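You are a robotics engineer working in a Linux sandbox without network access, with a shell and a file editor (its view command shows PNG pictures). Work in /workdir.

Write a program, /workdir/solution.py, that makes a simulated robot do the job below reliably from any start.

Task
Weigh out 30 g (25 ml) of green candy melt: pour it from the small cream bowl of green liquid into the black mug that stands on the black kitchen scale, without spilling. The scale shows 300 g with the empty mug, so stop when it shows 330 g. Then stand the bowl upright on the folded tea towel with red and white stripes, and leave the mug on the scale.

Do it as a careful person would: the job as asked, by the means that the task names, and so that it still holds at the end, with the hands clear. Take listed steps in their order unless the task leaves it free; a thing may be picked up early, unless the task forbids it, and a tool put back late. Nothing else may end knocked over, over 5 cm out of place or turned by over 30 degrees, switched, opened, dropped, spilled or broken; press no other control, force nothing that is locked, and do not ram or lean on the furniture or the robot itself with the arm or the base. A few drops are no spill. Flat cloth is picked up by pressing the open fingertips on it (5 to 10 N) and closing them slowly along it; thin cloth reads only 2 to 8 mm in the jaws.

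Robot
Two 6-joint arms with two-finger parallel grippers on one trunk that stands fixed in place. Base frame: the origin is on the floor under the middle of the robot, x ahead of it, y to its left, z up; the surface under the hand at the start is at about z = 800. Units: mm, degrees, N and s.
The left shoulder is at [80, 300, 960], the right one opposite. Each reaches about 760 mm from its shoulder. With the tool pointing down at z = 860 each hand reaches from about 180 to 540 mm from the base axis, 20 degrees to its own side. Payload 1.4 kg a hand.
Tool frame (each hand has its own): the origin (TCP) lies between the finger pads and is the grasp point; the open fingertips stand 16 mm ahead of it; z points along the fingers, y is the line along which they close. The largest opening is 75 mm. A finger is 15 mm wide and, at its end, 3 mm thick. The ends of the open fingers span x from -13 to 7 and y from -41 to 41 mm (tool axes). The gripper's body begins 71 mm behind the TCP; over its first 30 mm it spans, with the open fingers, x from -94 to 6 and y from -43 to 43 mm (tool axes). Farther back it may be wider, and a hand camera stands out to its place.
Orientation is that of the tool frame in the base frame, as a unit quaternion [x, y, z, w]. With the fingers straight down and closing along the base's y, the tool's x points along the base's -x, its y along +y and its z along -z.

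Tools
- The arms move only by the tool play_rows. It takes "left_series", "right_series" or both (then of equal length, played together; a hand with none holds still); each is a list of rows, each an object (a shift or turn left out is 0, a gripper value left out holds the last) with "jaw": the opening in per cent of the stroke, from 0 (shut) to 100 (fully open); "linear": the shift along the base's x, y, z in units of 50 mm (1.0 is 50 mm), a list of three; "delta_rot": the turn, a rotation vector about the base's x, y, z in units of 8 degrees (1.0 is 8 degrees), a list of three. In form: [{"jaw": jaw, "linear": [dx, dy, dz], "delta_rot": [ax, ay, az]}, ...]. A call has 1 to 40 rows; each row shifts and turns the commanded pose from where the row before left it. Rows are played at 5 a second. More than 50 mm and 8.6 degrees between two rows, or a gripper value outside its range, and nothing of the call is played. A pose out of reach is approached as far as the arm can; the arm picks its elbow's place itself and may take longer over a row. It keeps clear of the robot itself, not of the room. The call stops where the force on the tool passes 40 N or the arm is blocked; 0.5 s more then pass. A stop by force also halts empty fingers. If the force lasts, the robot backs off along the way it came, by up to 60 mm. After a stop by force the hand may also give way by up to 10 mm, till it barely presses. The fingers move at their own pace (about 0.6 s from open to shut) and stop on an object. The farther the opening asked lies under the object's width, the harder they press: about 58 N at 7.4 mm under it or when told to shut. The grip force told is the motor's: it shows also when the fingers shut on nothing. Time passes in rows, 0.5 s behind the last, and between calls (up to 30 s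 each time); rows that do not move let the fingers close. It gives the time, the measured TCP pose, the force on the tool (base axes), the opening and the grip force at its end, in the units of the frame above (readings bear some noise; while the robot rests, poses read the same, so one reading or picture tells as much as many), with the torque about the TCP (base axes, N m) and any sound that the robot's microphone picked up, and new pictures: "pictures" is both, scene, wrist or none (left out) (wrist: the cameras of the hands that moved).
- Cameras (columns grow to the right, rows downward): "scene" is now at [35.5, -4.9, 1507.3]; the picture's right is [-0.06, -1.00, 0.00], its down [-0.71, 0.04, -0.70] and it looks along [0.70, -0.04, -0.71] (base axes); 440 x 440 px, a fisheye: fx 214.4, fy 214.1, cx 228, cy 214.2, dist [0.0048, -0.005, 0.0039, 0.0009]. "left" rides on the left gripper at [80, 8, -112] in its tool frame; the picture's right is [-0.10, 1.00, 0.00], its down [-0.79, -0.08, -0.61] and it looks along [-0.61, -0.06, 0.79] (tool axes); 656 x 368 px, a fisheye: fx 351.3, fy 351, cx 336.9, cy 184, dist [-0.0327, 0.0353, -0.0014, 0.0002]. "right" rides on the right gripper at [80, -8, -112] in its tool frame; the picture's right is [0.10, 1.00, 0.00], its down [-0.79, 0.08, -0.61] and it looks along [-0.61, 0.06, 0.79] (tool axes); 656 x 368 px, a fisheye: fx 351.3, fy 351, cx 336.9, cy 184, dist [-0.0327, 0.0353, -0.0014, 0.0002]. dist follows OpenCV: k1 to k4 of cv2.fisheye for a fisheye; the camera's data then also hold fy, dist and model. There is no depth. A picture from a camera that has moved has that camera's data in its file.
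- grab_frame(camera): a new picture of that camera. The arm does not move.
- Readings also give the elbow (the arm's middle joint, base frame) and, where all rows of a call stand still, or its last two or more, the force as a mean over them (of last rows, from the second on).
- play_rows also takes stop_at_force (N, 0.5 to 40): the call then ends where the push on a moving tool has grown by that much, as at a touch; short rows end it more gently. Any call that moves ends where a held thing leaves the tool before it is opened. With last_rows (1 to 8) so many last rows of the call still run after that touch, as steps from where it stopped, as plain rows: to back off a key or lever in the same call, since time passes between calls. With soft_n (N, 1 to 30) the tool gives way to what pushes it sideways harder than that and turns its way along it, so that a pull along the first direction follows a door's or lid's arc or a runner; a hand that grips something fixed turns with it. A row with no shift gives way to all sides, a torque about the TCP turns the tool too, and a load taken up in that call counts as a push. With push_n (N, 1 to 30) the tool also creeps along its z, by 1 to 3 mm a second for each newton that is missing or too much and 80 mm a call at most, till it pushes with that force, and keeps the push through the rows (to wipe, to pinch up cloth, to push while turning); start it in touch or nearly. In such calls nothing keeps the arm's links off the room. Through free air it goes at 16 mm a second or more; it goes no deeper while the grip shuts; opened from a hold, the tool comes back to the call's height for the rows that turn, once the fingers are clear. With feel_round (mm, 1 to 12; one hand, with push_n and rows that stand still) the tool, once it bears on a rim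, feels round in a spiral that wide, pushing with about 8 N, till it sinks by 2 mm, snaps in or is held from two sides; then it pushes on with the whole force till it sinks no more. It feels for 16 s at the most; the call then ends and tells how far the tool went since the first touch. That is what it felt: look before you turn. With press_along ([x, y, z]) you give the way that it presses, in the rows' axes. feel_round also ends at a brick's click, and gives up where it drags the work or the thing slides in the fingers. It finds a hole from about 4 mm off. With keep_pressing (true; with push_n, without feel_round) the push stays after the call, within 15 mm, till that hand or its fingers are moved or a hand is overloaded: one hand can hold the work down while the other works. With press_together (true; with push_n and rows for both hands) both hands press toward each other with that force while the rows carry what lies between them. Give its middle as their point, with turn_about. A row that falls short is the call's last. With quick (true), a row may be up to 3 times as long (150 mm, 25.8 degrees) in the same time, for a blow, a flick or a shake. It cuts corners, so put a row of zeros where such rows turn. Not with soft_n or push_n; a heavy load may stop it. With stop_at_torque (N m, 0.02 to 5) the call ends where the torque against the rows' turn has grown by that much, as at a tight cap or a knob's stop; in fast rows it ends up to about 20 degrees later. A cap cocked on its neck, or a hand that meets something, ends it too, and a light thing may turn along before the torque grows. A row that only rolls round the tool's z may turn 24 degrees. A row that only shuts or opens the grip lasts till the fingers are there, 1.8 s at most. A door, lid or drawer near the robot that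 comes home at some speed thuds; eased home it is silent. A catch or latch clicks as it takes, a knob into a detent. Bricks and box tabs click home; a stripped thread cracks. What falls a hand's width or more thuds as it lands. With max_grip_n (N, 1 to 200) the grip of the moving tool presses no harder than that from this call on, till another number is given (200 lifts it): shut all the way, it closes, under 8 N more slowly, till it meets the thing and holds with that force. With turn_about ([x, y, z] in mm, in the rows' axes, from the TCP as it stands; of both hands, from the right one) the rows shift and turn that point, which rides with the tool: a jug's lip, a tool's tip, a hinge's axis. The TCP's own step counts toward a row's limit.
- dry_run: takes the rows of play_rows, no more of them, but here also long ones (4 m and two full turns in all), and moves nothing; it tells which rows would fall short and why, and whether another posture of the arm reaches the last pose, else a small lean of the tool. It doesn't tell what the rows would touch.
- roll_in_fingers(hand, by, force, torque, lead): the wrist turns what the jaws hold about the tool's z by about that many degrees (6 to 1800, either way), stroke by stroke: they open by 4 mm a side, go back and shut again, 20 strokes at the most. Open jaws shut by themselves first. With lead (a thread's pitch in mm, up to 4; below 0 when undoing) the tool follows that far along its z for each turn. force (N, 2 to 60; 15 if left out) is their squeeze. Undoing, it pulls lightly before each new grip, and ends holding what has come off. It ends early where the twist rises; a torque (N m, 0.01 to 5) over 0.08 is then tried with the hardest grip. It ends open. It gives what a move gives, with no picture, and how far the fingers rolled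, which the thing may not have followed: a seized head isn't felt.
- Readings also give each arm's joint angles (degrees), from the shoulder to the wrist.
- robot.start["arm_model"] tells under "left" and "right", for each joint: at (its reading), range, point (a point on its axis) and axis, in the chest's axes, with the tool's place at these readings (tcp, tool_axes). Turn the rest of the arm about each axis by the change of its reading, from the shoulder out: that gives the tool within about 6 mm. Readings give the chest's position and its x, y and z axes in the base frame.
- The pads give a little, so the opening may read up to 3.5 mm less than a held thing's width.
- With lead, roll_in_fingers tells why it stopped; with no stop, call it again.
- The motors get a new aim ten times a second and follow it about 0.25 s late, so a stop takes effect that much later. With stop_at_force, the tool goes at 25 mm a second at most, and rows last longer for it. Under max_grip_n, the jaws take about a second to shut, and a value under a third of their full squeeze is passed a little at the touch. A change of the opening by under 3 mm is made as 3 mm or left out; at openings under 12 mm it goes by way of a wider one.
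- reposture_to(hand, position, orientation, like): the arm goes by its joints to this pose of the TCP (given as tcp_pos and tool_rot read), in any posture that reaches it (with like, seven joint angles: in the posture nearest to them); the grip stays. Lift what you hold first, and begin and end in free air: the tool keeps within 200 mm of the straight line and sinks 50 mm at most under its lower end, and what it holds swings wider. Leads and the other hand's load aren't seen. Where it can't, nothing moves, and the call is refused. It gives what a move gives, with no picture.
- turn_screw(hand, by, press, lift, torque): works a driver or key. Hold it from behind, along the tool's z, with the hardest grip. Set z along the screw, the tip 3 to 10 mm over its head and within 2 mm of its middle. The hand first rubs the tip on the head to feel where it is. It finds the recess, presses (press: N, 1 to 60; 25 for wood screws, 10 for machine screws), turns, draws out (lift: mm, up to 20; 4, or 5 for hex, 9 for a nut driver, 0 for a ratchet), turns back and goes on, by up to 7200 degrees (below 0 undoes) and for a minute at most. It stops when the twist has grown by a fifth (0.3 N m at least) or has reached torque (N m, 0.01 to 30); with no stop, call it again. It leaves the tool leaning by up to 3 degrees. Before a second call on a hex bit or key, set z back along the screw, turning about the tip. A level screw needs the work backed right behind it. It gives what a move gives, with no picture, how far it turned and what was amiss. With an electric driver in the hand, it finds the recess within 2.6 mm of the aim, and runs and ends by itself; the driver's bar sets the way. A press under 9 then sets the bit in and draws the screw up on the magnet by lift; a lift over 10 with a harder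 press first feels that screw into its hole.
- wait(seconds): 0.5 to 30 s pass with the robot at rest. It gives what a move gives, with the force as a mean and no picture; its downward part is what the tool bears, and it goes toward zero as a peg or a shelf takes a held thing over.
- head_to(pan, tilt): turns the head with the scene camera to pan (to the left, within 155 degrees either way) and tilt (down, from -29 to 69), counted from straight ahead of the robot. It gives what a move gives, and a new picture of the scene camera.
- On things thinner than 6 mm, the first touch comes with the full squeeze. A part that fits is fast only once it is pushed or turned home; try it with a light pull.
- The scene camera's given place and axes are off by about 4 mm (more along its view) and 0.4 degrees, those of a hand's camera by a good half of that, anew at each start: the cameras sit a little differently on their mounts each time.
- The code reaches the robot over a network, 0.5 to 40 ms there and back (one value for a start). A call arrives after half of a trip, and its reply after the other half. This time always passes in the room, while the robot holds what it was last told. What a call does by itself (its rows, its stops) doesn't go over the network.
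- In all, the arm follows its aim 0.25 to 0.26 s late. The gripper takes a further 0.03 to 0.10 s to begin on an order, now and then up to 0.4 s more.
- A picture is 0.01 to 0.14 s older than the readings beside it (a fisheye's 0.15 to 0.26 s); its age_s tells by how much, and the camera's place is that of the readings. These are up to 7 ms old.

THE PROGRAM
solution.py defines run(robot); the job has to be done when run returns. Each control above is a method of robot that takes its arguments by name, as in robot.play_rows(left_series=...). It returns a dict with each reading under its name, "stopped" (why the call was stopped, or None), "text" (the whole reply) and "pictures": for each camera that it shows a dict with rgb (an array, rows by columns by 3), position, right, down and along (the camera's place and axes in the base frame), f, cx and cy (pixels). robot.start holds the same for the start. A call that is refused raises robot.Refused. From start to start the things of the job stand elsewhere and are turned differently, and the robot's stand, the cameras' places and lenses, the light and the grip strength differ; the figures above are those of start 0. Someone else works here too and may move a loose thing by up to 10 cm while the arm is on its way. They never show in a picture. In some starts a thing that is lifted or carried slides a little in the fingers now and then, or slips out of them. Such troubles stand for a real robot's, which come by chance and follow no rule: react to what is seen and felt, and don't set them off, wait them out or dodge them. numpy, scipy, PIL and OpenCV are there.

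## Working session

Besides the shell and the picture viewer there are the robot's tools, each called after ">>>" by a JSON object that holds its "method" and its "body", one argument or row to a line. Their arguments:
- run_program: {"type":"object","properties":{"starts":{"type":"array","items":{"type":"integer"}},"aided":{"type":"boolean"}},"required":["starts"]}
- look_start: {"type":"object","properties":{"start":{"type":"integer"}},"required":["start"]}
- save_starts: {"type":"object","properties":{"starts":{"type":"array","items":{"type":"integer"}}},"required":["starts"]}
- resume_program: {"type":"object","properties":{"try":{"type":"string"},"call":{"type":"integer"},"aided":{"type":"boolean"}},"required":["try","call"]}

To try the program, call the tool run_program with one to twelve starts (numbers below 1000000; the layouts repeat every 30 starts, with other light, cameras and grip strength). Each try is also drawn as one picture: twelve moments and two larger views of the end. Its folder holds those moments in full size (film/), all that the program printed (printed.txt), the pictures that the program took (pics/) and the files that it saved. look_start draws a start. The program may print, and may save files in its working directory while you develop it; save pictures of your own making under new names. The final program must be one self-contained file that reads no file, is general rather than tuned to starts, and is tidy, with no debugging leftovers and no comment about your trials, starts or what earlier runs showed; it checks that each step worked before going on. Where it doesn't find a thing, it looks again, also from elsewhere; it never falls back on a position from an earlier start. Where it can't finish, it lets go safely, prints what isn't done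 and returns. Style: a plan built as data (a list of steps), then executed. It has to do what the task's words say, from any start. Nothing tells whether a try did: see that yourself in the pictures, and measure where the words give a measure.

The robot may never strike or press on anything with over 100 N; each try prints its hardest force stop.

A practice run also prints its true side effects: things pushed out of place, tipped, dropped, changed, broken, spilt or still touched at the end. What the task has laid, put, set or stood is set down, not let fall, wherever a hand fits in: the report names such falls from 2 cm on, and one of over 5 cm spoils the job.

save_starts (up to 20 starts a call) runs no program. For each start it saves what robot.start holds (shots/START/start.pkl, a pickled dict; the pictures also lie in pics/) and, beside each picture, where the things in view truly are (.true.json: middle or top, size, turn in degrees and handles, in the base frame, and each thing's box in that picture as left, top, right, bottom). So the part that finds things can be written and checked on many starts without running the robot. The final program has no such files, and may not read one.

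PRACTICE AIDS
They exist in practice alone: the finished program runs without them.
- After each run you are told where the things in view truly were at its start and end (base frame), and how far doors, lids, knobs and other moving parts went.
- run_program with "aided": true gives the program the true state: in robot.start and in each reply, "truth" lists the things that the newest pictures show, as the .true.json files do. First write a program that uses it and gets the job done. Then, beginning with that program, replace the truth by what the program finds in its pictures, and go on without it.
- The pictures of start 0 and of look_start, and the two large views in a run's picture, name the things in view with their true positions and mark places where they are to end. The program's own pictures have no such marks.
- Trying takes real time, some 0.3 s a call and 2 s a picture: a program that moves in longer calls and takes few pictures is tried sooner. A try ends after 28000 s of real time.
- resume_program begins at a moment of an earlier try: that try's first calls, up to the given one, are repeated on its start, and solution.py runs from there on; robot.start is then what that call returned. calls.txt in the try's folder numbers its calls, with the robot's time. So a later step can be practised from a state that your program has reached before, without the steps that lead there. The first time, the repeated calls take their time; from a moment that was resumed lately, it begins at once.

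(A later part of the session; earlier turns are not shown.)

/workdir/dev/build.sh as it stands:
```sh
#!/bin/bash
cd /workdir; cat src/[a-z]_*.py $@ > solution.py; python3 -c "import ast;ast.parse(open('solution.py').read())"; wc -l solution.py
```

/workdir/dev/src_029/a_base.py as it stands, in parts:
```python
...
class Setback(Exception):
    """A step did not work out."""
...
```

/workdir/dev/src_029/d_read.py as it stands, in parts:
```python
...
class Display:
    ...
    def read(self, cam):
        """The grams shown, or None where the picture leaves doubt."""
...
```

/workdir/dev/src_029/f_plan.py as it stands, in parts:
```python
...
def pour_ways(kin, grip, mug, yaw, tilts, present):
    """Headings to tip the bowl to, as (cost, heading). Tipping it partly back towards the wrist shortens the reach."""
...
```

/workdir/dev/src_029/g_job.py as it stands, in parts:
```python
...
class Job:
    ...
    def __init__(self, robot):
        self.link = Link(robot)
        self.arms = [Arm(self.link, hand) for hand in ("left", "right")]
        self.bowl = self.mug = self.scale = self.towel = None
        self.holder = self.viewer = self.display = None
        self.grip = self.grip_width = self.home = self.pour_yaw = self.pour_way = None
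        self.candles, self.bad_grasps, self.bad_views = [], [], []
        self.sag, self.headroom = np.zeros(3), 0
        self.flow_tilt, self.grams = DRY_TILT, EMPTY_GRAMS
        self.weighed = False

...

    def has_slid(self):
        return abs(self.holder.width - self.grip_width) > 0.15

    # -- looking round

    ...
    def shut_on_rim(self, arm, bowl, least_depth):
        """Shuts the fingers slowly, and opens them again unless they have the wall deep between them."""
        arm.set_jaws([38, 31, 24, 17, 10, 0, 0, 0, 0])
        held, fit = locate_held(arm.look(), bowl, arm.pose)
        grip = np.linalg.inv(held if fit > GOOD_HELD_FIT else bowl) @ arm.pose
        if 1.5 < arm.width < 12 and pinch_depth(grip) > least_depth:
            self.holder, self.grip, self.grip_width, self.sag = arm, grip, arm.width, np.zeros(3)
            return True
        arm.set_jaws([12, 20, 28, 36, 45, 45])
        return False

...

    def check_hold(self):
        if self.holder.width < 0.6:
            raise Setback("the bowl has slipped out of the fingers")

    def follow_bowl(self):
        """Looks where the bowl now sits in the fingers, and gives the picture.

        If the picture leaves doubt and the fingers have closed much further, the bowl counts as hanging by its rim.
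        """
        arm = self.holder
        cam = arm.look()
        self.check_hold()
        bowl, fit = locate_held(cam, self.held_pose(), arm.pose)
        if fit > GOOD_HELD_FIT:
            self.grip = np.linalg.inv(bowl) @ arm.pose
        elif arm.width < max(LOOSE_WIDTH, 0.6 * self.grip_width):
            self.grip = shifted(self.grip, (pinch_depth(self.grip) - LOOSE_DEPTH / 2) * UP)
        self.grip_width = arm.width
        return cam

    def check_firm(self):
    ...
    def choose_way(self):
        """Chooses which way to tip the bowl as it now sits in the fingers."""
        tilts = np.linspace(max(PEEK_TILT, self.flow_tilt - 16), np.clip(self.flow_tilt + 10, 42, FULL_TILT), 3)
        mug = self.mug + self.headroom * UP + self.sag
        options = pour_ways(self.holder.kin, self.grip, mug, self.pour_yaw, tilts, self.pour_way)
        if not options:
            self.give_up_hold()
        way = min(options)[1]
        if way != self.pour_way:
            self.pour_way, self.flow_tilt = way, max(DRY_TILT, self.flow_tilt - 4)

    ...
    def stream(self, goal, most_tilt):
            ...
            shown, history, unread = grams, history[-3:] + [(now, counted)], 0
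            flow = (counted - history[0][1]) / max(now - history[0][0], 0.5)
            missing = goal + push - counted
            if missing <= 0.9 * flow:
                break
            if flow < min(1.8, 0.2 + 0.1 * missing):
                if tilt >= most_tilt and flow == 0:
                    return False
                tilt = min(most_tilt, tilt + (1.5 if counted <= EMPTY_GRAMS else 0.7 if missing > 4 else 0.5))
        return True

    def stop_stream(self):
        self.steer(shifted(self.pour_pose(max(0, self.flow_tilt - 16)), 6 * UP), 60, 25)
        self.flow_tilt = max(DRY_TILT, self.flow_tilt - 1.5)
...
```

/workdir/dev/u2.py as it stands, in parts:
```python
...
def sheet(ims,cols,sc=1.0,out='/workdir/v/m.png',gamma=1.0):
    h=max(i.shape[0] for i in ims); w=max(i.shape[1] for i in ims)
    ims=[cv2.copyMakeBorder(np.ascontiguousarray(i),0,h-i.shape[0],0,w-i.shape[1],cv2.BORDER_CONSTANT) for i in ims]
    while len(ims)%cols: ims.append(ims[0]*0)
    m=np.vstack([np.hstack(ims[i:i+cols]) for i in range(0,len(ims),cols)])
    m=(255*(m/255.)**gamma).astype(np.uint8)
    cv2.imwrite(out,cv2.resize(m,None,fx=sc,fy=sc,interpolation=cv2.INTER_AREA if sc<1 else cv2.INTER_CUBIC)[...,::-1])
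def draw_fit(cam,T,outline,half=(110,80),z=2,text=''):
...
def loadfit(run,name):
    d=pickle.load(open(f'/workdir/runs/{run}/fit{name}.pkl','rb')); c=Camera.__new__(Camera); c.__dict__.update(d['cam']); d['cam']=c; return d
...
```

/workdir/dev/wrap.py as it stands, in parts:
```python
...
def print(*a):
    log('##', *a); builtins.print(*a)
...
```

```bash
cd /workdir; sed -n 112,150p runs/029_start2038/calls.txt | tr '\n' ';'; grep -h SHORT runs/02*/log.txt | cut -c1-260 | tail; grep -c SHORT runs/02*/log.txt | grep -v ":0"; dev/build.sh dev/wrap.py
```

```text
112 115.6 s play_rows;113 115.6 s grab_frame;114 116.4 s play_rows;115 116.4 s grab_frame;116 117.3 s play_rows;117 117.3 s grab_frame;118 118.2 s play_rows;119 118.2 s grab_frame;120 119.0 s play_rows;121 119.0 s grab_frame;122 119.9 s play_rows;123 119.9 s grab_frame;124 120.8 s play_rows;125 120.8 s grab_frame;126 122.6 s play_rows;127 126.1 s wait;128 127.6 s wait;129 127.6 s grab_frame;130 129.2 s wait;131 129.2 s grab_frame;132 131.9 s play_rows;133 133.4 s play_rows;134 136.9 s wait;135 138.5 s wait;136 138.5 s grab_frame;137 140.1 s wait;138 140.1 s grab_frame;139 142.8 s play_rows;140 144.3 s play_rows;141 147.8 s wait;142 149.3 s wait;143 149.3 s grab_frame;144 151.0 s wait;145 151.0 s grab_frame;146 153.7 s play_rows;147 155.2 s play_rows;148 158.7 s wait;149 160.2 s wait;150 160.2 s grab_frame;38 SHORT row 23 (row 23: the arm would meet the robot's body; short by 3.0 mm and 2.0 degrees)
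33 SHORT row 5 (row 5: the arm can't take that pose from this posture; short by 7.0 mm and 1.0 degrees)
35 SHORT row 24 (row 24: the arm would meet the robot's body; short by 4.0 mm and 2.0 degrees)
134 SHORT row 5 (row 5: the arm can't take that pose from this posture; short by 4.0 mm and 2.0 degrees)
runs/022_start135/log.txt:1
runs/022_start164/log.txt:1
runs/027_start1035/log.txt:1
runs/028_start1065/log.txt:1
1507 solution.py
```

>>> {"method": "run_program", "body": {
  "starts": [2038]
}}

```text
start 2038: the program ran to its end; ended at 237 s after 218 calls; force stops 0; side effects: none; picture: runs/030_start2038/film.png
truly, at the start (base frame, mm): small bowl middle [709.0, -42.0, 820.0], turned -45.0 degrees; mug middle [453.0, -268.0, 865.0], turned -90.0 degrees; folded tea towel middle [425.0, 85.0, 808.0], turned 18.0 degrees; kitchen scale tare button middle [349.0, -305.0, 819.0], slid to -0.0 (shut 0.0, open 2.0); left eye of the bomb middle [472.0, 311.0, 866.0], turned -99.0 degrees; right eye of the bomb middle [474.0, 293.0, 866.0], turned -136.0 degrees; food brush middle [365.0, 300.0, 803.0], turned -90.0 degrees; chocolate bomb with eyes middle [476.0, 303.0, 833.0], turned -110.0 degrees; paper case of the bomb with eyes middle [475.0, 300.0, 814.0], turned -90.0 degrees; kitchen scale middle [435.0, -250.0, 809.0], turned -90.0 degrees; remote off button middle [616.0, 470.0, 815.0], slid to -0.0 (shut 0.0, open 2.0); candle remote middle [630.0, 470.0, 807.0], turned -90.0 degrees; skeleton hand ornament middle [698.0, 118.0, 821.0], turned -90.0 degrees; sponge middle [595.0, 620.0, 816.0]; soiled paper case middle [710.0, 525.0, 814.0], turned -50.0 degrees; round-tip piping bag middle [569.0, -588.0, 820.0]
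truly, at the end (base frame, mm): small bowl middle [419.0, 96.0, 836.0], turned -9.0 degrees; mug middle [453.0, -268.0, 865.0], turned -90.0 degrees; folded tea towel middle [425.0, 85.0, 808.0], turned 18.0 degrees; kitchen scale tare button middle [349.0, -305.0, 819.0], slid to -0.0 (shut 0.0, open 2.0); food brush middle [365.0, 300.0, 803.0], turned -90.0 degrees; chocolate bomb with eyes middle [476.0, 303.0, 833.0], turned -110.0 degrees; paper case of the bomb with eyes middle [475.0, 300.0, 814.0], turned -90.0 degrees; kitchen scale middle [435.0, -250.0, 809.0], turned -90.0 degrees; round piping nozzle middle [572.0, -494.0, 814.0], turned -4.0 degrees; round-tip piping bag middle [569.0, -588.0, 820.0]; candle remote middle [630.0, 470.0, 807.0], turned -90.0 degrees; grass piping nozzle middle [651.0, -494.0, 814.0], turned -177.0 degrees; sponge middle [595.0, 620.0, 816.0]; grass-tip piping bag middle [652.0, -588.0, 821.0]
truly, parts that move: kitchen scale tare button slides from 0 (shut) to 2 (open) mm: -0 at the start, -0 to -0 on the way, -0 at the end; remote off button slides from 0 (shut) to 2 (open) mm: -0 at the start, -0 to -0 on the way, -0 at the end; remote on button slides from 0 (shut) to 2 (open) mm: -0 at the start, -0 to -0 on the way, -0 at the end
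Done: the scale shows 330 g and the bowl stands on the towel.
```

```bash
cd /workdir; python3 - <<'EOF'
import glob,re,itertools
for d in sorted(glob.glob('runs/02[4578]*')+glob.glob('runs/030*')):
    try: L=open(d+'/log.txt').read().splitlines()
    except: continue
    seq=[]
    for l in L:
        if 'HELD' in l: seq.append('H'+re.search(r' w (\S+)',l).group(1))
        elif l.startswith('stream'): seq.append('|')
        elif 'carry tilt' in l and '|' in seq: seq.append(('s' if '->' in l else 'c')+re.search(r' w (\S+)',l).group(1))
    if '|' in seq: print(d[5:],' '.join(k for k,_ in itertools.groupby(seq[seq.index('|')-1:]))[:230])
EOF
```

```text
024_start210 H6.1 | s6.1 c6.1 | s6.1 c6.1 | s6.1 c6.1 | s6.1 c6.1 | s6.1 c6.1 | s6.1 c6.1 H6.1 c6.1 c5.9 H5.9 c5.9
024_start213 H5.4 | s5.4 s5.1 c5.1 H5.1 | s5.1 c5.1 | s5.1 c5.1 | s5.1 c5.1 | s5.1 c5.1 | s5.1 c5.1 H5.1 c5.1 c5.0
024_start214 H5.6 | s5.6 s5.5 c5.5 | s5.5 c5.5 | s5.5 c5.5 | s5.5 c5.5 H5.4 c5.0 H5.0 c5.0
024_start215 H5.8 | s5.8 s5.7 c5.7 | s5.7 c5.7 | c5.6 H5.6 | s5.6 c5.6 | s5.6 c5.6 | s5.6 c5.6 H5.6 c5.5
024_start217 H5.0 | s5.0 c5.0 | s5.0 c5.0 | s5.0 c5.0 H5.0 c5.0 c4.6 H4.6 c4.6 c4.3 H4.3 c4.3 H4.3 c4.3
024_start218 H3.9 | s3.9 c3.9 | s3.9 c3.9 | s3.9 c3.9 H3.9 c3.6 H3.6 c3.6
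024_start220 H4.6 | s4.6 c4.6 | s4.6 c4.6 | s4.6 c4.6 | s4.6 c4.6 H4.6 c4.6
025_start222 H6.3 | s6.3 c6.1 H6.1 c6.1 H6.1 c6.1 H4.6 c4.6 H4.6 c4.6 c4.2 H4.2 c4.0 H4.0 c4.0 H4.0 c4.0 | s4.0 c4.0 | s4.0 c4.0 | s4.0 c4.0 | s4.0 c4.0 | s4.0 c4.0 | c3.8 H3.8 | s3.8 c3.8 | s3.8 c3.8 | s3.8 c3.8 c3.1 H3.1 c3.1
025_start227 H4.8 | s4.8 c4.8 H4.8 c4.8 c4.6 H4.6 c4.6 H5.0 H4.8 c4.8 H4.8 c4.8 H4.8 c4.8 | s4.8 c4.8 | s4.8 c4.8 | s4.8 c4.8 H4.8 c4.8
025_start229 H4.1 | s4.1 c4.1 c3.8 H3.8 c3.8 H3.8 c3.8 | s3.8 c3.8 | s3.8 c3.8 | s3.8 c3.8 | s3.8 c3.8 H3.8 c2.9 H2.9 c2.9
025_start232 H5.6 | s5.6 s5.3 c5.3 H5.3 | s5.3 c5.3 c4.7 H4.7 c4.7 H4.7 c4.7 | s4.7 c4.7 | s4.7 c4.7 | s4.7 c4.7 | s4.7 c4.7 H4.7 c4.7
025_start233 H4.6 | s4.6 c4.6 H4.6 c4.6 H4.8 c4.8 H4.8 c4.8 | s4.8 c4.8 | s4.8 c4.8 | s4.8 c4.6 H4.6 | s4.6 c4.6 H4.6 c4.3 H4.3 c4.3
027_start1021 H5.1 | s5.1 s4.8 c4.8 H4.8 | c4.6 H4.6 | s4.6 c4.5 | s4.5 c4.5 | s4.5 c4.3 H4.2 c4.2 H4.2 c4.2
027_start1033 H6.3 | s6.3 c5.0 H5.0 | s5.0 c5.0 | c4.6 H4.6 | s4.6 c4.6 | s4.6 c4.6 H4.6 c4.6
027_start1035 H5.7 | s5.7 s5.4 c5.7 H5.4 | c5.1 H5.1 | s5.1 c5.1 | s5.1 s4.8 c4.8 H4.8 | s4.8 c4.8 | c4.5 H4.5 c4.5 H4.5 c4.5
028_start1056 H5.0 | s5.0 c5.0 H5.0 c5.0 H5.0 H4.8 c4.8 H4.8 c4.8 | s4.8 c4.8 | s4.8 c4.8 H4.8 c4.8
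028_start1059 H3.6 | s3.6 c3.6 H3.6 c3.6 H5.2 H4.7 c4.4 H4.4 c3.9 H3.9 c3.9 H3.9 c3.9 | s3.9 c3.9 | s3.9 c3.9 H3.9 c3.9
028_start1063 H6.1 | s6.1 s5.9 c5.9 H5.9 | s5.9 c5.2 H5.0 c5.0 c4.9 H4.9 c4.9 H5.0 c4.7 H4.7 c4.7 H4.7 c4.7 | s4.7 c4.7 | s4.7 c4.7 | s4.7 c4.7 H4.7 c4.7
028_start1065 H4.0 | s3.9 s3.8 c3.9 H3.8 | s3.8 c3.8 H3.8 c3.8 c3.4 H3.4 c3.4 H5.2 H5.1 c5.1 c4.6 H4.6 c4.6 H4.6 c4.6 | s4.6 c4.6 | c4.3 H4.3 | s4.3 c4.3 H4.3 c4.3
030_start2038 H3.1 | s3.1 c3.1 | s3.1 c3.1 | s3.1 c3.1 | s3.1 c3.1 | s3.1 c3.1 H3.1 c3.1
```

```bash
cd /workdir; grep -h -B2 -A2 SHORT runs/028_start1065/log.txt runs/027_start1035/log.txt | cut -c1-200; python3 - <<'EOF'
def sub(f,a,b):
    s=open(f).read(); assert s.count(a)==1,(f,a,s.count(a)); open(f,'w').write(s.replace(a,b))
g='src/g_job.py'
sub(g,'''        self.grip = self.grip_width = self.home = self.pour_yaw = self.pour_way = None
        self.candles, self.bad_grasps, self.bad_views = [], [], []
''','''        self.grip = self.grip_width = self.least_width = None
        self.home = self.pour_yaw = self.pour_way = None
        self.candles, self.bad_grasps, self.bad_views, self.bad_ways = [], [], [], []
''')
sub(g,'''    def has_slid(self):
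        return abs(self.holder.width - self.grip_width) > 0.15

''','')
sub(g,'''    def check_hold(self):
        if self.holder.width < 0.6:
            raise Setback("the bowl has slipped out of the fingers")
''','''    def check_hold(self):
        self.least_width = min(self.least_width, self.holder.width)
        if self.holder.width < 0.6:
            raise Setback("the bowl has slipped out of the fingers")

    def has_slid(self):
        """Whether the fingers have closed further, if only for a moment, since the bowl was last looked at."""
        self.check_hold()
        return self.least_width < self.grip_width - 0.15
''')
sub(g,'''        self.grip_width = arm.width
        return cam
''','''        self.grip_width = self.least_width
        return cam
''')
sub(g,'''            self.holder, self.grip, self.grip_width, self.sag = arm, grip, arm.width, np.zeros(3)
''','''            self.holder, self.grip, self.sag = arm, grip, np.zeros(3)
            self.grip_width = self.least_width = arm.width
''')
sub(g,'''        options = pour_ways(self.holder.kin, self.grip, mug, self.pour_yaw, tilts, self.pour_way)
''','''        options = pour_ways(self.holder.kin, self.grip, mug, self.pour_yaw, tilts, self.pour_way)
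        options = [(cost, way) for cost, way in options if self.bad_ways.count(way) < 2]
''')
sub(g,'''0.7 if missing > 4 else 0.5))
        return True
''','''0.7 if missing > 4 else 0.5))
        if self.holder.fell_short:
            self.bad_ways.append(self.pour_way)
        return True
''')
EOF
awk 'length>120' src/*.py | grep -v '^[-.+#]' 
```

```text
133 -> 323
## FAKE regrip
134 SHORT row 5 (row 5: the arm can't take that pose from this posture; short by 4.0 mm and 2.0 degrees)
134 t135.1 carry tilt 0.0/7.1 err [ -1.6   1.1 -10. ] sag [ 1.9 -3.3 13. ] w 3.8 q4 19
135 swing right p [ 299.1 -399.3  998.7] lag [ 0.9 -0.7  1.3] q4 106 w 75.0 F [-3.4, 1.1, -3.3]
--
33 way back 15
34 t65.9 carry tilt 3.0/3.8 err [0.8 4.5 1.5] sag [-0.5 -2.9  6.8] w 5.7 q4 49
35 SHORT row 24 (row 24: the arm would meet the robot's body; short by 4.0 mm and 2.0 degrees)
35 swing right p [ 196.5 -276.7  912.8] lag [0. 0. 0.] q4 149 w 75.0 F [1.5, -0.3, 1.7]
37 -> 300
```

```bash
cd /workdir; dev/build.sh dev/wrap.py
```

```text
1515 solution.py
```

>>> {"method": "run_program", "body": {
  "starts": [3008,3010,3017,3019,3021,3022,3024,3027,3029,3004]
}}

```text
start 3008: the program ran to its end; ended at 216 s after 202 calls; force stops 0; side effects: none; picture: runs/031_start3008/film.png
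truly, at the start (base frame, mm): small bowl middle [619.0, -37.0, 820.0], turned -75.0 degrees; mug middle [453.0, -218.0, 865.0], turned -90.0 degrees; folded tea towel middle [413.0, 118.0, 808.0], turned -40.0 degrees; right eye of the bomb middle [474.0, 343.0, 866.0], turned -136.0 degrees; kitchen scale tare button middle [349.0, -255.0, 819.0], slid to -0.0 (shut 0.0, open 2.0); food brush middle [365.0, 350.0, 803.0], turned -90.0 degrees; chocolate bomb with eyes middle [476.0, 353.0, 833.0], turned -110.0 degrees; paper case of the bomb with eyes middle [475.0, 350.0, 814.0], turned -90.0 degrees; kitchen scale middle [435.0, -200.0, 809.0], turned -90.0 degrees; round piping nozzle middle [572.0, -444.0, 814.0], turned -4.0 degrees; round-tip piping bag middle [569.0, -538.0, 820.0]; grass piping nozzle middle [651.0, -444.0, 814.0], turned -177.0 degrees; remote off button middle [616.0, 520.0, 815.0], slid to -0.0 (shut 0.0, open 2.0); candle remote middle [630.0, 520.0, 807.0], turned -90.0 degrees; skeleton hand ornament middle [698.0, 168.0, 821.0], turned -90.0 degrees; remote on button middle [651.0, 520.0, 815.0], slid to -0.0 (shut 0.0, open 2.0)
truly, at the end (base frame, mm): small bowl middle [403.0, 120.0, 836.0], turned -63.0 degrees; mug middle [453.0, -218.0, 865.0], turned -90.0 degrees; folded tea towel middle [413.0, 118.0, 808.0], turned -40.0 degrees; food brush middle [365.0, 350.0, 803.0], turned -90.0 degrees; left eye of the bomb middle [472.0, 361.0, 866.0], turned -99.0 degrees; right eye of the bomb middle [474.0, 343.0, 866.0], turned -136.0 degrees; kitchen scale tare button middle [349.0, -255.0, 819.0], slid to -0.0 (shut 0.0, open 2.0); chocolate bomb with eyes middle [476.0, 353.0, 833.0], turned -110.0 degrees; paper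 case of the bomb with eyes middle [475.0, 350.0, 814.0], turned -90.0 degrees; kitchen scale middle [435.0, -200.0, 809.0], turned -90.0 degrees; round piping nozzle middle [572.0, -444.0, 814.0], turned -4.0 degrees; round-tip piping bag middle [569.0, -538.0, 820.0]; remote off button middle [616.0, 520.0, 815.0], slid to -0.0 (shut 0.0, open 2.0); grass piping nozzle middle [651.0, -444.0, 814.0], turned -177.0 degrees; candle remote middle [630.0, 520.0, 807.0], turned -90.0 degrees; remote on button middle [651.0, 520.0, 815.0], slid to -0.0 (shut 0.0, open 2.0)
truly, parts that move: kitchen scale tare button slides from 0 (shut) to 2 (open) mm: -0 at the start, -0 to -0 on the way, -0 at the end; remote off button slides from 0 (shut) to 2 (open) mm: -0 at the start, -0 to -0 on the way, -0 at the end; remote on button slides from 0 (shut) to 2 (open) mm: -0 at the start, -0 to -0 on the way, -0 at the end
Done: the scale shows 330 g and the bowl stands on the towel.

start 3010: the program ran to its end; ended at 206 s after 190 calls; force stops 0; side effects: none; picture: runs/031_start3010/film.png
truly, at the start (base frame, mm): small bowl middle [674.0, -85.0, 820.0], turned -93.0 degrees; mug middle [353.0, -268.0, 865.0], turned -90.0 degrees; folded tea towel middle [280.0, 33.0, 808.0], turned 66.0 degrees; right eye of the bomb middle [374.0, 293.0, 866.0], turned -136.0 degrees; left eye of the bomb middle [372.0, 311.0, 866.0], turned -99.0 degrees; chocolate bomb with eyes middle [376.0, 303.0, 833.0], turned -110.0 degrees; paper case of the bomb with eyes middle [375.0, 300.0, 814.0], turned -90.0 degrees; short flameless candle middle [648.0, -288.0, 875.0], turned -50.0 degrees; food brush middle [265.0, 300.0, 803.0], turned -90.0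 degrees; kitchen scale middle [335.0, -250.0, 809.0], turned -90.0 degrees; round piping nozzle middle [472.0, -494.0, 814.0], turned -4.0 degrees; grass piping nozzle middle [551.0, -494.0, 814.0], turned -177.0 degrees; remote off button middle [516.0, 470.0, 815.0], slid to -0.0 (shut 0.0, open 2.0); candle remote middle [530.0, 470.0, 807.0], turned -90.0 degrees; remote on button middle [551.0, 470.0, 815.0], slid to -0.0 (shut 0.0, open 2.0); candy eye middle [631.0, -498.0, 806.0], turned 40.0 degrees
truly, at the end (base frame, mm): small bowl middle [292.0, 33.0, 836.0], turned -40.0 degrees; mug middle [353.0, -268.0, 865.0], turned -90.0 degrees; folded tea towel middle [280.0, 33.0, 808.0], turned 66.0 degrees; kitchen scale tare button middle [249.0, -305.0, 819.0], slid to -0.0 (shut 0.0, open 2.0); chocolate bomb with eyes middle [376.0, 303.0, 833.0], turned -110.0 degrees; paper case of the bomb with eyes middle [375.0, 300.0, 814.0], turned -90.0 degrees; food brush middle [265.0, 300.0, 803.0], turned -90.0 degrees; kitchen scale middle [335.0, -250.0, 809.0], turned -90.0 degrees; round piping nozzle middle [472.0, -494.0, 814.0], turned -4.0 degrees; candle remote middle [530.0, 470.0, 807.0], turned -90.0 degrees; round-tip piping bag middle [469.0, -588.0, 820.0]; grass piping nozzle middle [551.0, -494.0, 814.0], turned -177.0 degrees; sponge middle [495.0, 620.0, 816.0]; grass-tip piping bag middle [552.0, -588.0, 821.0]; soiled paper case middle [610.0, 525.0, 814.0], turned -50.0 degrees; short flameless candle middle [648.0, -288.0, 875.0], turned -50.0 degrees
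truly, parts that move: remote off button slides from 0 (shut) to 2 (open) mm: -0 at the start, -0 to -0 on the way, -0 at the end; remote on button slides from 0 (shut) to 2 (open) mm: -0 at the start, -0 to -0 on the way, -0 at the end; kitchen scale tare button slides from 0 (shut) to 2 (open) mm: -0 at the start, -0 to -0 on the way, -0 at the end; dial turns from 0 (shut) to 355 (open) degrees: 0 at the start, 0 to 0 on the way, 0 at the end
Done: the scale shows 330 g and the bowl stands on the towel.

start 3017: the program ran to its end; ended at 207 s after 184 calls; force stops 0; side effects: none; picture: runs/031_start3017/film.png
truly, at the start (base frame, mm): small bowl middle [614.0, -52.0, 820.0], turned -39.0 degrees; mug middle [353.0, -268.0, 865.0], turned -90.0 degrees; folded tea towel middle [316.0, 77.0, 808.0], turned -173.0 degrees; right eye of the bomb middle [374.0, 293.0, 866.0], turned -136.0 degrees; left eye of the bomb middle [372.0, 311.0, 866.0], turned -99.0 degrees; chocolate bomb with eyes middle [376.0, 303.0, 833.0], turned -110.0 degrees; paper case of the bomb with eyes middle [375.0, 300.0, 814.0], turned -90.0 degrees; short flameless candle middle [648.0, -288.0, 875.0], turned -50.0 degrees; food brush middle [265.0, 300.0, 803.0], turned -90.0 degrees; kitchen scale middle [335.0, -250.0, 809.0], turned -90.0 degrees; round piping nozzle middle [472.0, -494.0, 814.0], turned -4.0 degrees; grass piping nozzle middle [551.0, -494.0, 814.0], turned -177.0 degrees; remote off button middle [516.0, 470.0, 815.0], slid to -0.0 (shut 0.0, open 2.0); candle remote middle [530.0, 470.0, 807.0], turned -90.0 degrees; remote on button middle [551.0, 470.0, 815.0], slid to -0.0 (shut 0.0, open 2.0); candy eye middle [631.0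, -498.0, 806.0], turned 40.0 degrees
truly, at the end (base frame, mm): small bowl middle [317.0, 89.0, 836.0], turned -7.0 degrees; mug middle [353.0, -268.0, 865.0], turned -90.0 degrees; folded tea towel middle [316.0, 77.0, 808.0], turned -173.0 degrees; chocolate bomb with eyes middle [376.0, 303.0, 833.0], turned -110.0 degrees; kitchen scale tare button middle [249.0, -305.0, 819.0], slid to -0.0 (shut 0.0, open 2.0); paper case of the bomb with eyes middle [375.0, 300.0, 814.0], turned -90.0 degrees; food brush middle [265.0, 300.0, 803.0], turned -90.0 degrees; kitchen scale middle [335.0, -250.0, 809.0], turned -90.0 degrees; round piping nozzle middle [472.0, -494.0, 814.0], turned -4.0 degrees; candle remote middle [530.0, 470.0, 807.0], turned -90.0 degrees; round-tip piping bag middle [469.0, -588.0, 820.0]; grass piping nozzle middle [551.0, -494.0, 814.0], turned -177.0 degrees; sponge middle [495.0, 620.0, 816.0]; grass-tip piping bag middle [552.0, -588.0, 821.0]; soiled paper case middle [610.0, 525.0, 814.0], turned -50.0 degrees; short flameless candle middle [648.0, -288.0, 875.0], turned -50.0 degrees
truly, parts that move: remote off button slides from 0 (shut) to 2 (open) mm: -0 at the start, -0 to -0 on the way, -0 at the end; remote on button slides from 0 (shut) to 2 (open) mm: -0 at the start, -0 to -0 on the way, -0 at the end; kitchen scale tare button slides from 0 (shut) to 2 (open) mm: -0 at the start, -0 to -0 on the way, -0 at the end; dial turns from 0 (shut) to 355 (open) degrees: 0 at the start, 0 to 0 on the way, 0 at the end; string lights switch slides from -12 (shut) to 0 (open) mm: -0 at the start, -0 to -0 on the way, -0 at the end
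Done: the scale shows 330 g and the bowl stands on the towel.

start 3019: the program ran to its end; ended at 310 s after 239 calls; force stops 0; side effects: none; picture: runs/031_start3019/film.png
truly, at the start (base frame, mm): small bowl middle [652.0, -100.0, 820.0], turned 112.0 degrees; mug middle [453.0, -218.0, 865.0], turned -90.0 degrees; folded tea towel middle [412.0, 124.0, 808.0], turned 158.0 degrees; right eye of the bomb middle [474.0, 343.0, 866.0], turned -136.0 degrees; kitchen scale tare button middle [349.0, -255.0, 819.0], slid to -0.0 (shut 0.0, open 2.0); food brush middle [365.0, 350.0, 803.0], turned -90.0 degrees; chocolate bomb with eyes middle [476.0, 353.0, 833.0], turned -110.0 degrees; paper case of the bomb with eyes middle [475.0, 350.0, 814.0], turned -90.0 degrees; kitchen scale middle [435.0, -200.0, 809.0], turned -90.0 degrees; round piping nozzle middle [572.0, -444.0, 814.0], turned -4.0 degrees; round-tip piping bag middle [569.0, -538.0, 820.0]; grass piping nozzle middle [651.0, -444.0, 814.0], turned -177.0 degrees; remote off button middle [616.0, 520.0, 815.0], slid to -0.0 (shut 0.0, open 2.0); candle remote middle [630.0, 520.0, 807.0], turned -90.0 degrees; skeleton hand ornament middle [698.0, 168.0, 821.0], turned -90.0 degrees; remote on button middle [651.0, 520.0, 815.0], slid to -0.0 (shut 0.0, open 2.0)
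truly, at the end (base frame, mm): small bowl middle [390.0, 135.0, 836.0], turned 85.0 degrees; mug middle [453.0, -218.0, 865.0], turned -90.0 degrees; folded tea towel middle [412.0, 124.0, 808.0], turned 158.0 degrees; food brush middle [365.0, 350.0, 803.0], turned -90.0 degrees; kitchen scale tare button middle [349.0, -255.0, 819.0], slid to -0.0 (shut 0.0, open 2.0); chocolate bomb with eyes middle [476.0, 353.0, 833.0], turned -110.0 degrees; paper case of the bomb with eyes middle [475.0, 350.0, 814.0], turned -90.0 degrees; kitchen scale middle [435.0, -200.0, 809.0], turned -90.0 degrees; round piping nozzle middle [572.0, -444.0, 814.0], turned -4.0 degrees; round-tip piping bag middle [569.0, -538.0, 820.0]; grass piping nozzle middle [651.0, -444.0, 814.0], turned -177.0 degrees; candle remote middle [630.0, 520.0, 807.0], turned -90.0 degrees; grass-tip piping bag middle [652.0, -538.0, 821.0]; sponge middle [595.0, 670.0, 816.0]
truly, parts that move: kitchen scale tare button slides from 0 (shut) to 2 (open) mm: -0 at the start, -0 to -0 on the way, -0 at the end; remote off button slides from 0 (shut) to 2 (open) mm: -0 at the start, -0 to -0 on the way, -0 at the end; remote on button slides from 0 (shut) to 2 (open) mm: -0 at the start, -0 to -0 on the way, -0 at the end
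Could not bring the bowl over the mug: the mug does not stand where it was seen.
Could not bring the bowl over the mug: the mug does not stand where it was seen.
Could not bring the bowl over the mug: the mug does not stand where it was seen.
Done: the scale shows 331 g and the bowl stands on the towel.

start 3021: the program ran to its end; ended at 223 s after 197 calls; force stops 0; side effects: none; picture: runs/031_start3021/film.png
truly, at the start (base frame, mm): small bowl middle [652.0, -64.0, 820.0], turned 2.0 degrees; mug middle [403.0, -168.0, 865.0], turned -90.0 degrees; folded tea towel middle [354.0, 189.0, 808.0], turned -116.0 degrees; right eye of the bomb middle [424.0, 393.0, 866.0], turned -136.0 degrees; left eye of the bomb middle [422.0, 411.0, 866.0], turned -99.0 degrees; chocolate bomb with eyes middle [426.0, 403.0, 833.0], turned -110.0 degrees; paper case of the bomb with eyes middle [425.0, 400.0, 814.0], turned -90.0 degrees; food brush middle [315.0, 400.0, 803.0], turned -90.0 degrees; kitchen scale tare button middle [299.0, -205.0, 819.0], slid to -0.0 (shut 0.0, open 2.0); kitchen scale middle [385.0, -150.0, 809.0], turned -90.0 degrees; round piping nozzle middle [522.0, -394.0, 814.0], turned -4.0 degrees; round-tip piping bag middle [519.0, -488.0, 820.0]; grass piping nozzle middle [601.0, -394.0, 814.0], turned -177.0 degrees; skeleton hand ornament middle [648.0, 218.0, 821.0], turned -90.0 degrees; grass-tip piping bag middle [602.0, -488.0, 821.0]; short flameless candle middle [698.0, -188.0, 875.0], turned -50.0 degrees
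truly, at the end (base frame, mm): small bowl middle [353.0, 182.0, 836.0], turned -8.0 degrees; mug middle [403.0, -168.0, 865.0], turned -90.0 degrees; folded tea towel middle [354.0, 189.0, 808.0], turned -116.0 degrees; food brush middle [315.0, 400.0, 803.0], turned -90.0 degrees; chocolate bomb with eyes middle [426.0, 403.0, 833.0], turned -110.0 degrees; paper case of the bomb with eyes middle [425.0, 400.0, 814.0], turned -90.0 degrees; kitchen scale tare button middle [299.0, -205.0, 819.0], slid to -0.0 (shut 0.0, open 2.0); round piping nozzle middle [522.0, -394.0, 814.0], turned -4.0 degrees; round-tip piping bag middle [519.0, -488.0, 820.0]; kitchen scale middle [385.0, -150.0, 809.0], turned -90.0 degrees; grass piping nozzle middle [601.0, -394.0, 814.0], turned -177.0 degrees; grass-tip piping bag middle [602.0, -488.0, 821.0]; candle remote middle [580.0, 570.0, 807.0], turned -90.0 degrees; skeleton hand ornament middle [648.0, 218.0, 821.0], turned -90.0 degrees; eye dish middle [705.0, -410.0, 807.0], turned -90.0 degrees
truly, parts that move: kitchen scale tare button slides from 0 (shut) to 2 (open) mm: -0 at the start, -0 to -0 on the way, -0 at the end; remote off button slides from 0 (shut) to 2 (open) mm: -0 at the start, -0 to -0 on the way, -0 at the end
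Done: the scale shows 331 g and the bowl stands on the towel.

start 3022: the program ran to its end; ended at 209 s after 195 calls; force stops 0; side effects: none; picture: runs/031_start3022/film.png
truly, at the start (base frame, mm): small bowl middle [612.0, -50.0, 820.0], turned -33.0 degrees; mug middle [403.0, -168.0, 865.0], turned -90.0 degrees; folded tea towel middle [366.0, 140.0, 808.0], turned 175.0 degrees; right eye of the bomb middle [424.0, 393.0, 866.0], turned -136.0 degrees; left eye of the bomb middle [422.0, 411.0, 866.0], turned -99.0 degrees; chocolate bomb with eyes middle [426.0, 403.0, 833.0], turned -110.0 degrees; paper case of the bomb with eyes middle [425.0, 400.0, 814.0], turned -90.0 degrees; food brush middle [315.0, 400.0, 803.0], turned -90.0 degrees; kitchen scale tare button middle [299.0, -205.0, 819.0], slid to -0.0 (shut 0.0, open 2.0); kitchen scale middle [385.0, -150.0, 809.0], turned -90.0 degrees; round piping nozzle middle [522.0, -394.0, 814.0], turned -4.0 degrees; round-tip piping bag middle [519.0, -488.0, 820.0]; grass piping nozzle middle [601.0, -394.0, 814.0], turned -177.0 degrees; skeleton hand ornament middle [648.0, 218.0, 821.0], turned -90.0 degrees; grass-tip piping bag middle [602.0, -488.0, 821.0]; short flameless candle middle [698.0, -188.0, 875.0], turned -50.0 degrees
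truly, at the end (base frame, mm): small bowl middle [360.0, 137.0, 836.0], turned -46.0 degrees; mug middle [403.0, -168.0, 865.0], turned -90.0 degrees; folded tea towel middle [366.0, 140.0, 808.0], turned 175.0 degrees; left eye of the bomb middle [422.0, 411.0, 866.0], turned -99.0 degrees; right eye of the bomb middle [424.0, 393.0, 866.0], turned -136.0 degrees; food brush middle [315.0, 400.0, 803.0], turned -90.0 degrees; chocolate bomb with eyes middle [426.0, 403.0, 833.0], turned -110.0 degrees; paper case of the bomb with eyes middle [425.0, 400.0, 814.0], turned -90.0 degrees; kitchen scale tare button middle [299.0, -205.0, 819.0], slid to -0.0 (shut 0.0, open 2.0); round piping nozzle middle [522.0, -394.0, 814.0], turned -4.0 degrees; round-tip piping bag middle [519.0, -488.0, 820.0]; kitchen scale middle [385.0, -150.0, 809.0], turned -90.0 degrees; grass piping nozzle middle [601.0, -394.0, 814.0], turned -177.0 degrees; grass-tip piping bag middle [602.0, -488.0, 821.0]; remote off button middle [566.0, 570.0, 815.0], slid to -0.0 (shut 0.0, open 2.0); candle remote middle [580.0, 570.0, 807.0], turned -90.0 degrees
truly, parts that move: kitchen scale tare button slides from 0 (shut) to 2 (open) mm: -0 at the start, -0 to -0 on the way, -0 at the end; remote off button slides from 0 (shut) to 2 (open) mm: -0 at the start, -0 to -0 on the way, -0 at the end
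Done: the scale shows 330 g and the bowl stands on the towel.

start 3024: the program ran to its end; ended at 240 s after 235 calls; force stops 0; side effects: none; picture: runs/031_start3024/film.png
truly, at the start (base frame, mm): small bowl middle [707.0, 62.0, 820.0], turned 14.0 degrees; mug middle [403.0, -118.0, 865.0], turned -90.0 degrees; folded tea towel middle [334.0, 147.0, 808.0], turned -97.0 degrees; right eye of the bomb middle [424.0, 443.0, 866.0], turned -136.0 degrees; round piping nozzle middle [522.0, -344.0, 814.0], turned -4.0 degrees; left eye of the bomb middle [422.0, 461.0, 866.0], turned -99.0 degrees; chocolate bomb with eyes middle [426.0, 453.0, 833.0], turned -110.0 degrees; paper case of the bomb with eyes middle [425.0, 450.0, 814.0], turned -90.0 degrees; food brush middle [315.0, 450.0, 803.0], turned -90.0 degrees; kitchen scale tare button middle [299.0, -155.0, 819.0], slid to -0.0 (shut 0.0, open 2.0); round-tip piping bag middle [519.0, -438.0, 820.0]; kitchen scale middle [385.0, -100.0, 809.0], turned -90.0 degrees; grass piping nozzle middle [601.0, -344.0, 814.0], turned -177.0 degrees; grass-tip piping bag middle [602.0, -438.0, 821.0]; skeleton hand ornament middle [648.0, 268.0, 821.0], turned -90.0 degrees; eye dish middle [705.0, -360.0, 807.0], turned -90.0 degrees
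truly, at the end (base frame, mm): small bowl middle [334.0, 141.0, 836.0], turned -30.0 degrees; mug middle [403.0, -118.0, 865.0], turned -90.0 degrees; folded tea towel middle [334.0, 147.0, 808.0], turned -97.0 degrees; food brush middle [315.0, 450.0, 803.0], turned -90.0 degrees; chocolate bomb with eyes middle [426.0, 453.0, 833.0], turned -110.0 degrees; paper case of the bomb with eyes middle [425.0, 450.0, 814.0], turned -90.0 degrees; round-tip piping bag middle [519.0, -438.0, 820.0]; round piping nozzle middle [522.0, -344.0, 814.0], turned -4.0 degrees; kitchen scale tare button middle [299.0, -155.0, 819.0], slid to -0.0 (shut 0.0, open 2.0); grass-tip piping bag middle [602.0, -438.0, 821.0]; grass piping nozzle middle [601.0, -344.0, 814.0], turned -177.0 degrees; kitchen scale middle [385.0, -100.0, 809.0], turned -90.0 degrees; skeleton hand ornament middle [648.0, 268.0, 821.0], turned -90.0 degrees; teaspoon middle [580.0, -620.0, 807.0], turned 0.0 degrees
truly, parts that move: kitchen scale tare button slides from 0 (shut) to 2 (open) mm: -0 at the start, -0 to -0 on the way, -0 at the end; remote off button slides from 0 (shut) to 2 (open) mm: -0 at the start, -0 to -0 on the way, -0 at the end
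Done: the scale shows 331 g and the bowl stands on the towel.

start 3027: the program ran to its end; ended at 238 s after 227 calls; force stops 0; side effects: none; picture: runs/031_start3027/film.png
truly, at the start (base frame, mm): small bowl middle [673.0, 61.0, 820.0], turned 73.0 degrees; mug middle [403.0, -168.0, 865.0], turned -90.0 degrees; folded tea towel middle [370.0, 121.0, 808.0], turned -43.0 degrees; right eye of the bomb middle [424.0, 393.0, 866.0], turned -136.0 degrees; left eye of the bomb middle [422.0, 411.0, 866.0], turned -99.0 degrees; chocolate bomb with eyes middle [426.0, 403.0, 833.0], turned -110.0 degrees; paper case of the bomb with eyes middle [425.0, 400.0, 814.0], turned -90.0 degrees; food brush middle [315.0, 400.0, 803.0], turned -90.0 degrees; kitchen scale tare button middle [299.0, -205.0, 819.0], slid to -0.0 (shut 0.0, open 2.0); kitchen scale middle [385.0, -150.0, 809.0], turned -90.0 degrees; round piping nozzle middle [522.0, -394.0, 814.0], turned -4.0 degrees; round-tip piping bag middle [519.0, -488.0, 820.0]; grass piping nozzle middle [601.0, -394.0, 814.0], turned -177.0 degrees; skeleton hand ornament middle [648.0, 218.0, 821.0], turned -90.0 degrees; grass-tip piping bag middle [602.0, -488.0, 821.0]; short flameless candle middle [698.0, -188.0, 875.0], turned -50.0 degrees
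truly, at the end (base frame, mm): small bowl middle [366.0, 111.0, 836.0], turned 81.0 degrees; mug middle [403.0, -168.0, 865.0], turned -90.0 degrees; folded tea towel middle [370.0, 121.0, 808.0], turned -43.0 degrees; food brush middle [315.0, 400.0, 803.0], turned -90.0 degrees; chocolate bomb with eyes middle [426.0, 403.0, 833.0], turned -110.0 degrees; paper case of the bomb with eyes middle [425.0, 400.0, 814.0], turned -90.0 degrees; kitchen scale tare button middle [299.0, -205.0, 819.0], slid to -0.0 (shut 0.0, open 2.0); round piping nozzle middle [522.0, -394.0, 814.0], turned -4.0 degrees; round-tip piping bag middle [519.0, -488.0, 820.0]; kitchen scale middle [385.0, -150.0, 809.0], turned -90.0 degrees; grass piping nozzle middle [601.0, -394.0, 814.0], turned -177.0 degrees; grass-tip piping bag middle [602.0, -488.0, 821.0]; candle remote middle [580.0, 570.0, 807.0], turned -90.0 degrees; skeleton hand ornament middle [648.0, 218.0, 821.0], turned -90.0 degrees; eye dish middle [705.0, -410.0, 807.0], turned -90.0 degrees
truly, parts that move: kitchen scale tare button slides from 0 (shut) to 2 (open) mm: -0 at the start, -0 to -0 on the way, -0 at the end; remote off button slides from 0 (shut) to 2 (open) mm: -0 at the start, -0 to -0 on the way, -0 at the end; remote on button slides from 0 (shut) to 2 (open) mm: -0 at the start, -0 to -0 on the way, -0 at the end
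Done: the scale shows 330 g and the bowl stands on the towel.

start 3029: the program ran to its end; ended at 212 s after 192 calls; force stops 0; side effects: none; picture: runs/031_start3029/film.png
truly, at the start (base frame, mm): small bowl middle [667.0, 72.0, 820.0], turned 94.0 degrees; mug middle [403.0, -168.0, 865.0], turned -90.0 degrees; folded tea towel middle [347.0, 60.0, 808.0], turned 172.0 degrees; right eye of the bomb middle [424.0, 393.0, 866.0], turned -136.0 degrees; left eye of the bomb middle [422.0, 411.0, 866.0], turned -99.0 degrees; chocolate bomb with eyes middle [426.0, 403.0, 833.0], turned -110.0 degrees; paper case of the bomb with eyes middle [425.0, 400.0, 814.0], turned -90.0 degrees; food brush middle [315.0, 400.0, 803.0], turned -90.0 degrees; kitchen scale tare button middle [299.0, -205.0, 819.0], slid to -0.0 (shut 0.0, open 2.0); kitchen scale middle [385.0, -150.0, 809.0], turned -90.0 degrees; round piping nozzle middle [522.0, -394.0, 814.0], turned -4.0 degrees; round-tip piping bag middle [519.0, -488.0, 820.0]; grass piping nozzle middle [601.0, -394.0, 814.0], turned -177.0 degrees; skeleton hand ornament middle [648.0, 218.0, 821.0], turned -90.0 degrees; grass-tip piping bag middle [602.0, -488.0, 821.0]; short flameless candle middle [698.0, -188.0, 875.0], turned -50.0 degrees
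truly, at the end (base frame, mm): small bowl middle [338.0, 71.0, 836.0], turned 70.0 degrees; mug middle [403.0, -168.0, 865.0], turned -90.0 degrees; folded tea towel middle [347.0, 60.0, 808.0], turned 173.0 degrees; food brush middle [315.0, 400.0, 803.0], turned -90.0 degrees; chocolate bomb with eyes middle [426.0, 403.0, 833.0], turned -110.0 degrees; paper case of the bomb with eyes middle [425.0, 400.0, 814.0], turned -90.0 degrees; kitchen scale tare button middle [299.0, -205.0, 819.0], slid to -0.0 (shut 0.0, open 2.0); round piping nozzle middle [522.0, -394.0, 814.0], turned -4.0 degrees; round-tip piping bag middle [519.0, -488.0, 820.0]; kitchen scale middle [385.0, -150.0, 809.0], turned -90.0 degrees; grass piping nozzle middle [601.0, -394.0, 814.0], turned -177.0 degrees; grass-tip piping bag middle [602.0, -488.0, 821.0]; candle remote middle [580.0, 570.0, 807.0], turned -90.0 degrees; skeleton hand ornament middle [648.0, 218.0, 821.0], turned -90.0 degrees; eye dish middle [705.0, -410.0, 807.0], turned -90.0 degrees
truly, parts that move: kitchen scale tare button slides from 0 (shut) to 2 (open) mm: -0 at the start, -0 to -0 on the way, -0 at the end; remote off button slides from 0 (shut) to 2 (open) mm: -0 at the start, -0 to -0 on the way, -0 at the end
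Done: the scale shows 331 g and the bowl stands on the towel.

start 3004: the program ran to its end; ended at 202 s after 188 calls; force stops 0; side effects: none; picture: runs/031_start3004/film.png
truly, at the start (base frame, mm): small bowl middle [762.0, 140.0, 820.0], turned -115.0 degrees; mug middle [453.0, -68.0, 865.0], turned -90.0 degrees; folded tea towel middle [380.0, 205.0, 808.0], turned 24.0 degrees; round piping nozzle middle [572.0, -294.0, 814.0], turned -4.0 degrees; round-tip piping bag middle [569.0, -388.0, 820.0]; right eye of the bomb middle [474.0, 493.0, 866.0], turned -136.0 degrees; food brush middle [365.0, 500.0, 803.0], turned -90.0 degrees; kitchen scale tare button middle [349.0, -105.0, 819.0], slid to -0.0 (shut 0.0, open 2.0); chocolate bomb with eyes middle [476.0, 503.0, 833.0], turned -110.0 degrees; left eye of the bomb middle [472.0, 511.0, 866.0], turned -99.0 degrees; paper case of the bomb with eyes middle [475.0, 500.0, 814.0], turned -90.0 degrees; kitchen scale middle [435.0, -50.0, 809.0], turned -90.0 degrees; grass piping nozzle middle [651.0, -294.0, 814.0], turned -177.0 degrees; grass-tip piping bag middle [652.0, -388.0, 821.0]; skeleton hand ornament middle [698.0, 318.0, 821.0], turned -90.0 degrees; eye dish middle [755.0, -310.0, 807.0], turned -90.0 degrees
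truly, at the end (base frame, mm): small bowl middle [378.0, 193.0, 836.0], turned -87.0 degrees; mug middle [453.0, -68.0, 865.0], turned -90.0 degrees; folded tea towel middle [380.0, 205.0, 808.0], turned 24.0 degrees; food brush middle [365.0, 500.0, 803.0], turned -90.0 degrees; chocolate bomb with eyes middle [476.0, 503.0, 833.0], turned -110.0 degrees; paper case of the bomb with eyes middle [475.0, 500.0, 814.0], turned -90.0 degrees; round-tip piping bag middle [569.0, -388.0, 820.0]; round piping nozzle middle [572.0, -294.0, 814.0], turned -4.0 degrees; kitchen scale tare button middle [349.0, -105.0, 819.0], slid to -0.0 (shut 0.0, open 2.0); grass-tip piping bag middle [652.0, -388.0, 821.0]; grass piping nozzle middle [651.0, -294.0, 814.0], turned -177.0 degrees; kitchen scale middle [435.0, -50.0, 809.0], turned -90.0 degrees; teaspoon middle [630.0, -570.0, 807.0], turned 0.0 degrees; skeleton hand ornament middle [698.0, 318.0, 821.0], turned -90.0 degrees
truly, parts that move: kitchen scale tare button slides from 0 (shut) to 2 (open) mm: -0 at the start, -0 to -0 on the way, -0 at the end
Done: the scale shows 331 g and the bowl stands on the towel.
```

```bash
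cd /workdir; grep -h "mug_\|survey\|HELD\|grasp" runs/031_start3019/log.txt | cut -c1-170; echo; grep -h "mug_" runs/02[0-9]*/log.txt runs/03*/log.txt | awk '{print $5}' | sort | head -20 | tr '\n' ' '; python3 - <<'EOF'
exec(open('/workdir/dev/u2.py').read())
ims=[]
for f in sorted(glob.glob('/workdir/runs/031_start3019/fit*m.pkl')):
    d=loadfit('031_start3019',f.split('fit')[-1][:-4]); ims.append(draw_fit(d['cam'],d['M'],mug_outline,half=(150,110),text='%.2f'%d['s']))
sheet(ims,2,1,gamma=0.7)
EOF
```

```text
5 survey bowl [636. -96. 839.] mug [ 444. -194.  913.] towel [390.6 129.  817. ] scale [ 426. -196.  818.] [[906.0, 71.0, 987.0, 38.0], [744.0, -234.0, 947.0, 38.0]]
grasp left 52 30
21 t39 HELD fit 0.62 w 6.6 depth 21.0 lean 50.5 slope 17.7 tilt 4.5 d [-1.8  1.5 -0.5] []
24 t43 HELD fit 0.69 w 6.6 depth 21.1 lean 51.6 slope 17.8 tilt 5.2 d [ 1.4 -1.5  0.2] []
30 t56 HELD fit 0.61 w 6.6 depth 21.6 lean 51.8 slope 19.8 tilt 5.6 d [ 0.4 -2.2 -0.9] []
30 mug_ 42 fit 0.29 at [ 446.4 -189.   907.4] d [ 2.4  5.  -5.6] tilt [ 2.3 -0.8]  []
34 survey bowl [636. -96. 839.] mug [ 444. -194.  913.] towel [390.9 129.8 817. ] scale [ 426. -194.  818.] [[906.0, 71.0, 987.0, 38.0], [744.0, -234.0, 947.0, 38.0]]
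40 t89 HELD fit 0.61 w 6.6 depth 21.2 lean 52.6 slope 20.2 tilt 4.4 d [ 0.4 -0.9 -0.7] []
40 mug_ 42 fit 0.31 at [ 446.5 -188.8  906.5] d [ 2.5  5.2 -6.5] tilt [1.4 0.6]  []
44 survey bowl [636. -96. 839.] mug [ 444. -192.  913.] towel [389.8 129.9 817. ] scale [ 426. -194.  818.] [[906.0, 71.0, 987.0, 38.0], [744.0, -234.0, 947.0, 38.0]]
50 t123 HELD fit 0.60 w 6.6 depth 20.9 lean 52.6 slope 19.9 tilt 3.4 d [ 0.1 -0.3 -0.2] []
50 mug_ 42 fit 0.34 at [ 450.1 -232.8  895.7] d [  6.1 -40.8 -17.3] tilt [ 2.3 -2.5]  []
54 survey bowl [636. -96. 839.] mug [ 444. -192.  913.] towel [391.  129.7 817. ] scale [ 426. -194.  818.] [[906.0, 71.0, 987.0, 38.0], [744.0, -234.0, 947.0, 38.0]]
56 t141 HELD fit 0.51 w 6.3 depth 20.1 lean 50.5 slope 18.5 tilt 1.4 d [ 0.4 -0.1  0.3] []
62 t158 HELD fit 0.60 w 6.3 depth 21.1 lean 51.3 slope 20.0 tilt 5.5 d [-0.4  1.8  0.2] []
62 mug_ 42 fit 0.70 at [ 452.2 -205.6  927.1] d [  8.2 -13.6  14.1] tilt [2.2 2.3]  []
220 t275 HELD fit 0.55 w 6.3 depth 21.4 lean 50.9 slope 20.6 tilt 3.4 d [ 0.1  0.1 -0.1] []
239 survey bowl [374. 140. 856.] mug [ 444. -192.  913.] towel [391.  129.7 817. ] scale [ 426. -194.  818.] [[905.0, 73.0, 987.0, 38.0], [745.0, -233.0, 947.0, 38.0]]

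0.29 0.31 0.34 0.38 0.46 0.47 0.55 0.55 0.56 0.56 0.56 0.58 0.59 0.62 0.64 0.67 0.67 0.67 0.68 0.70 
```

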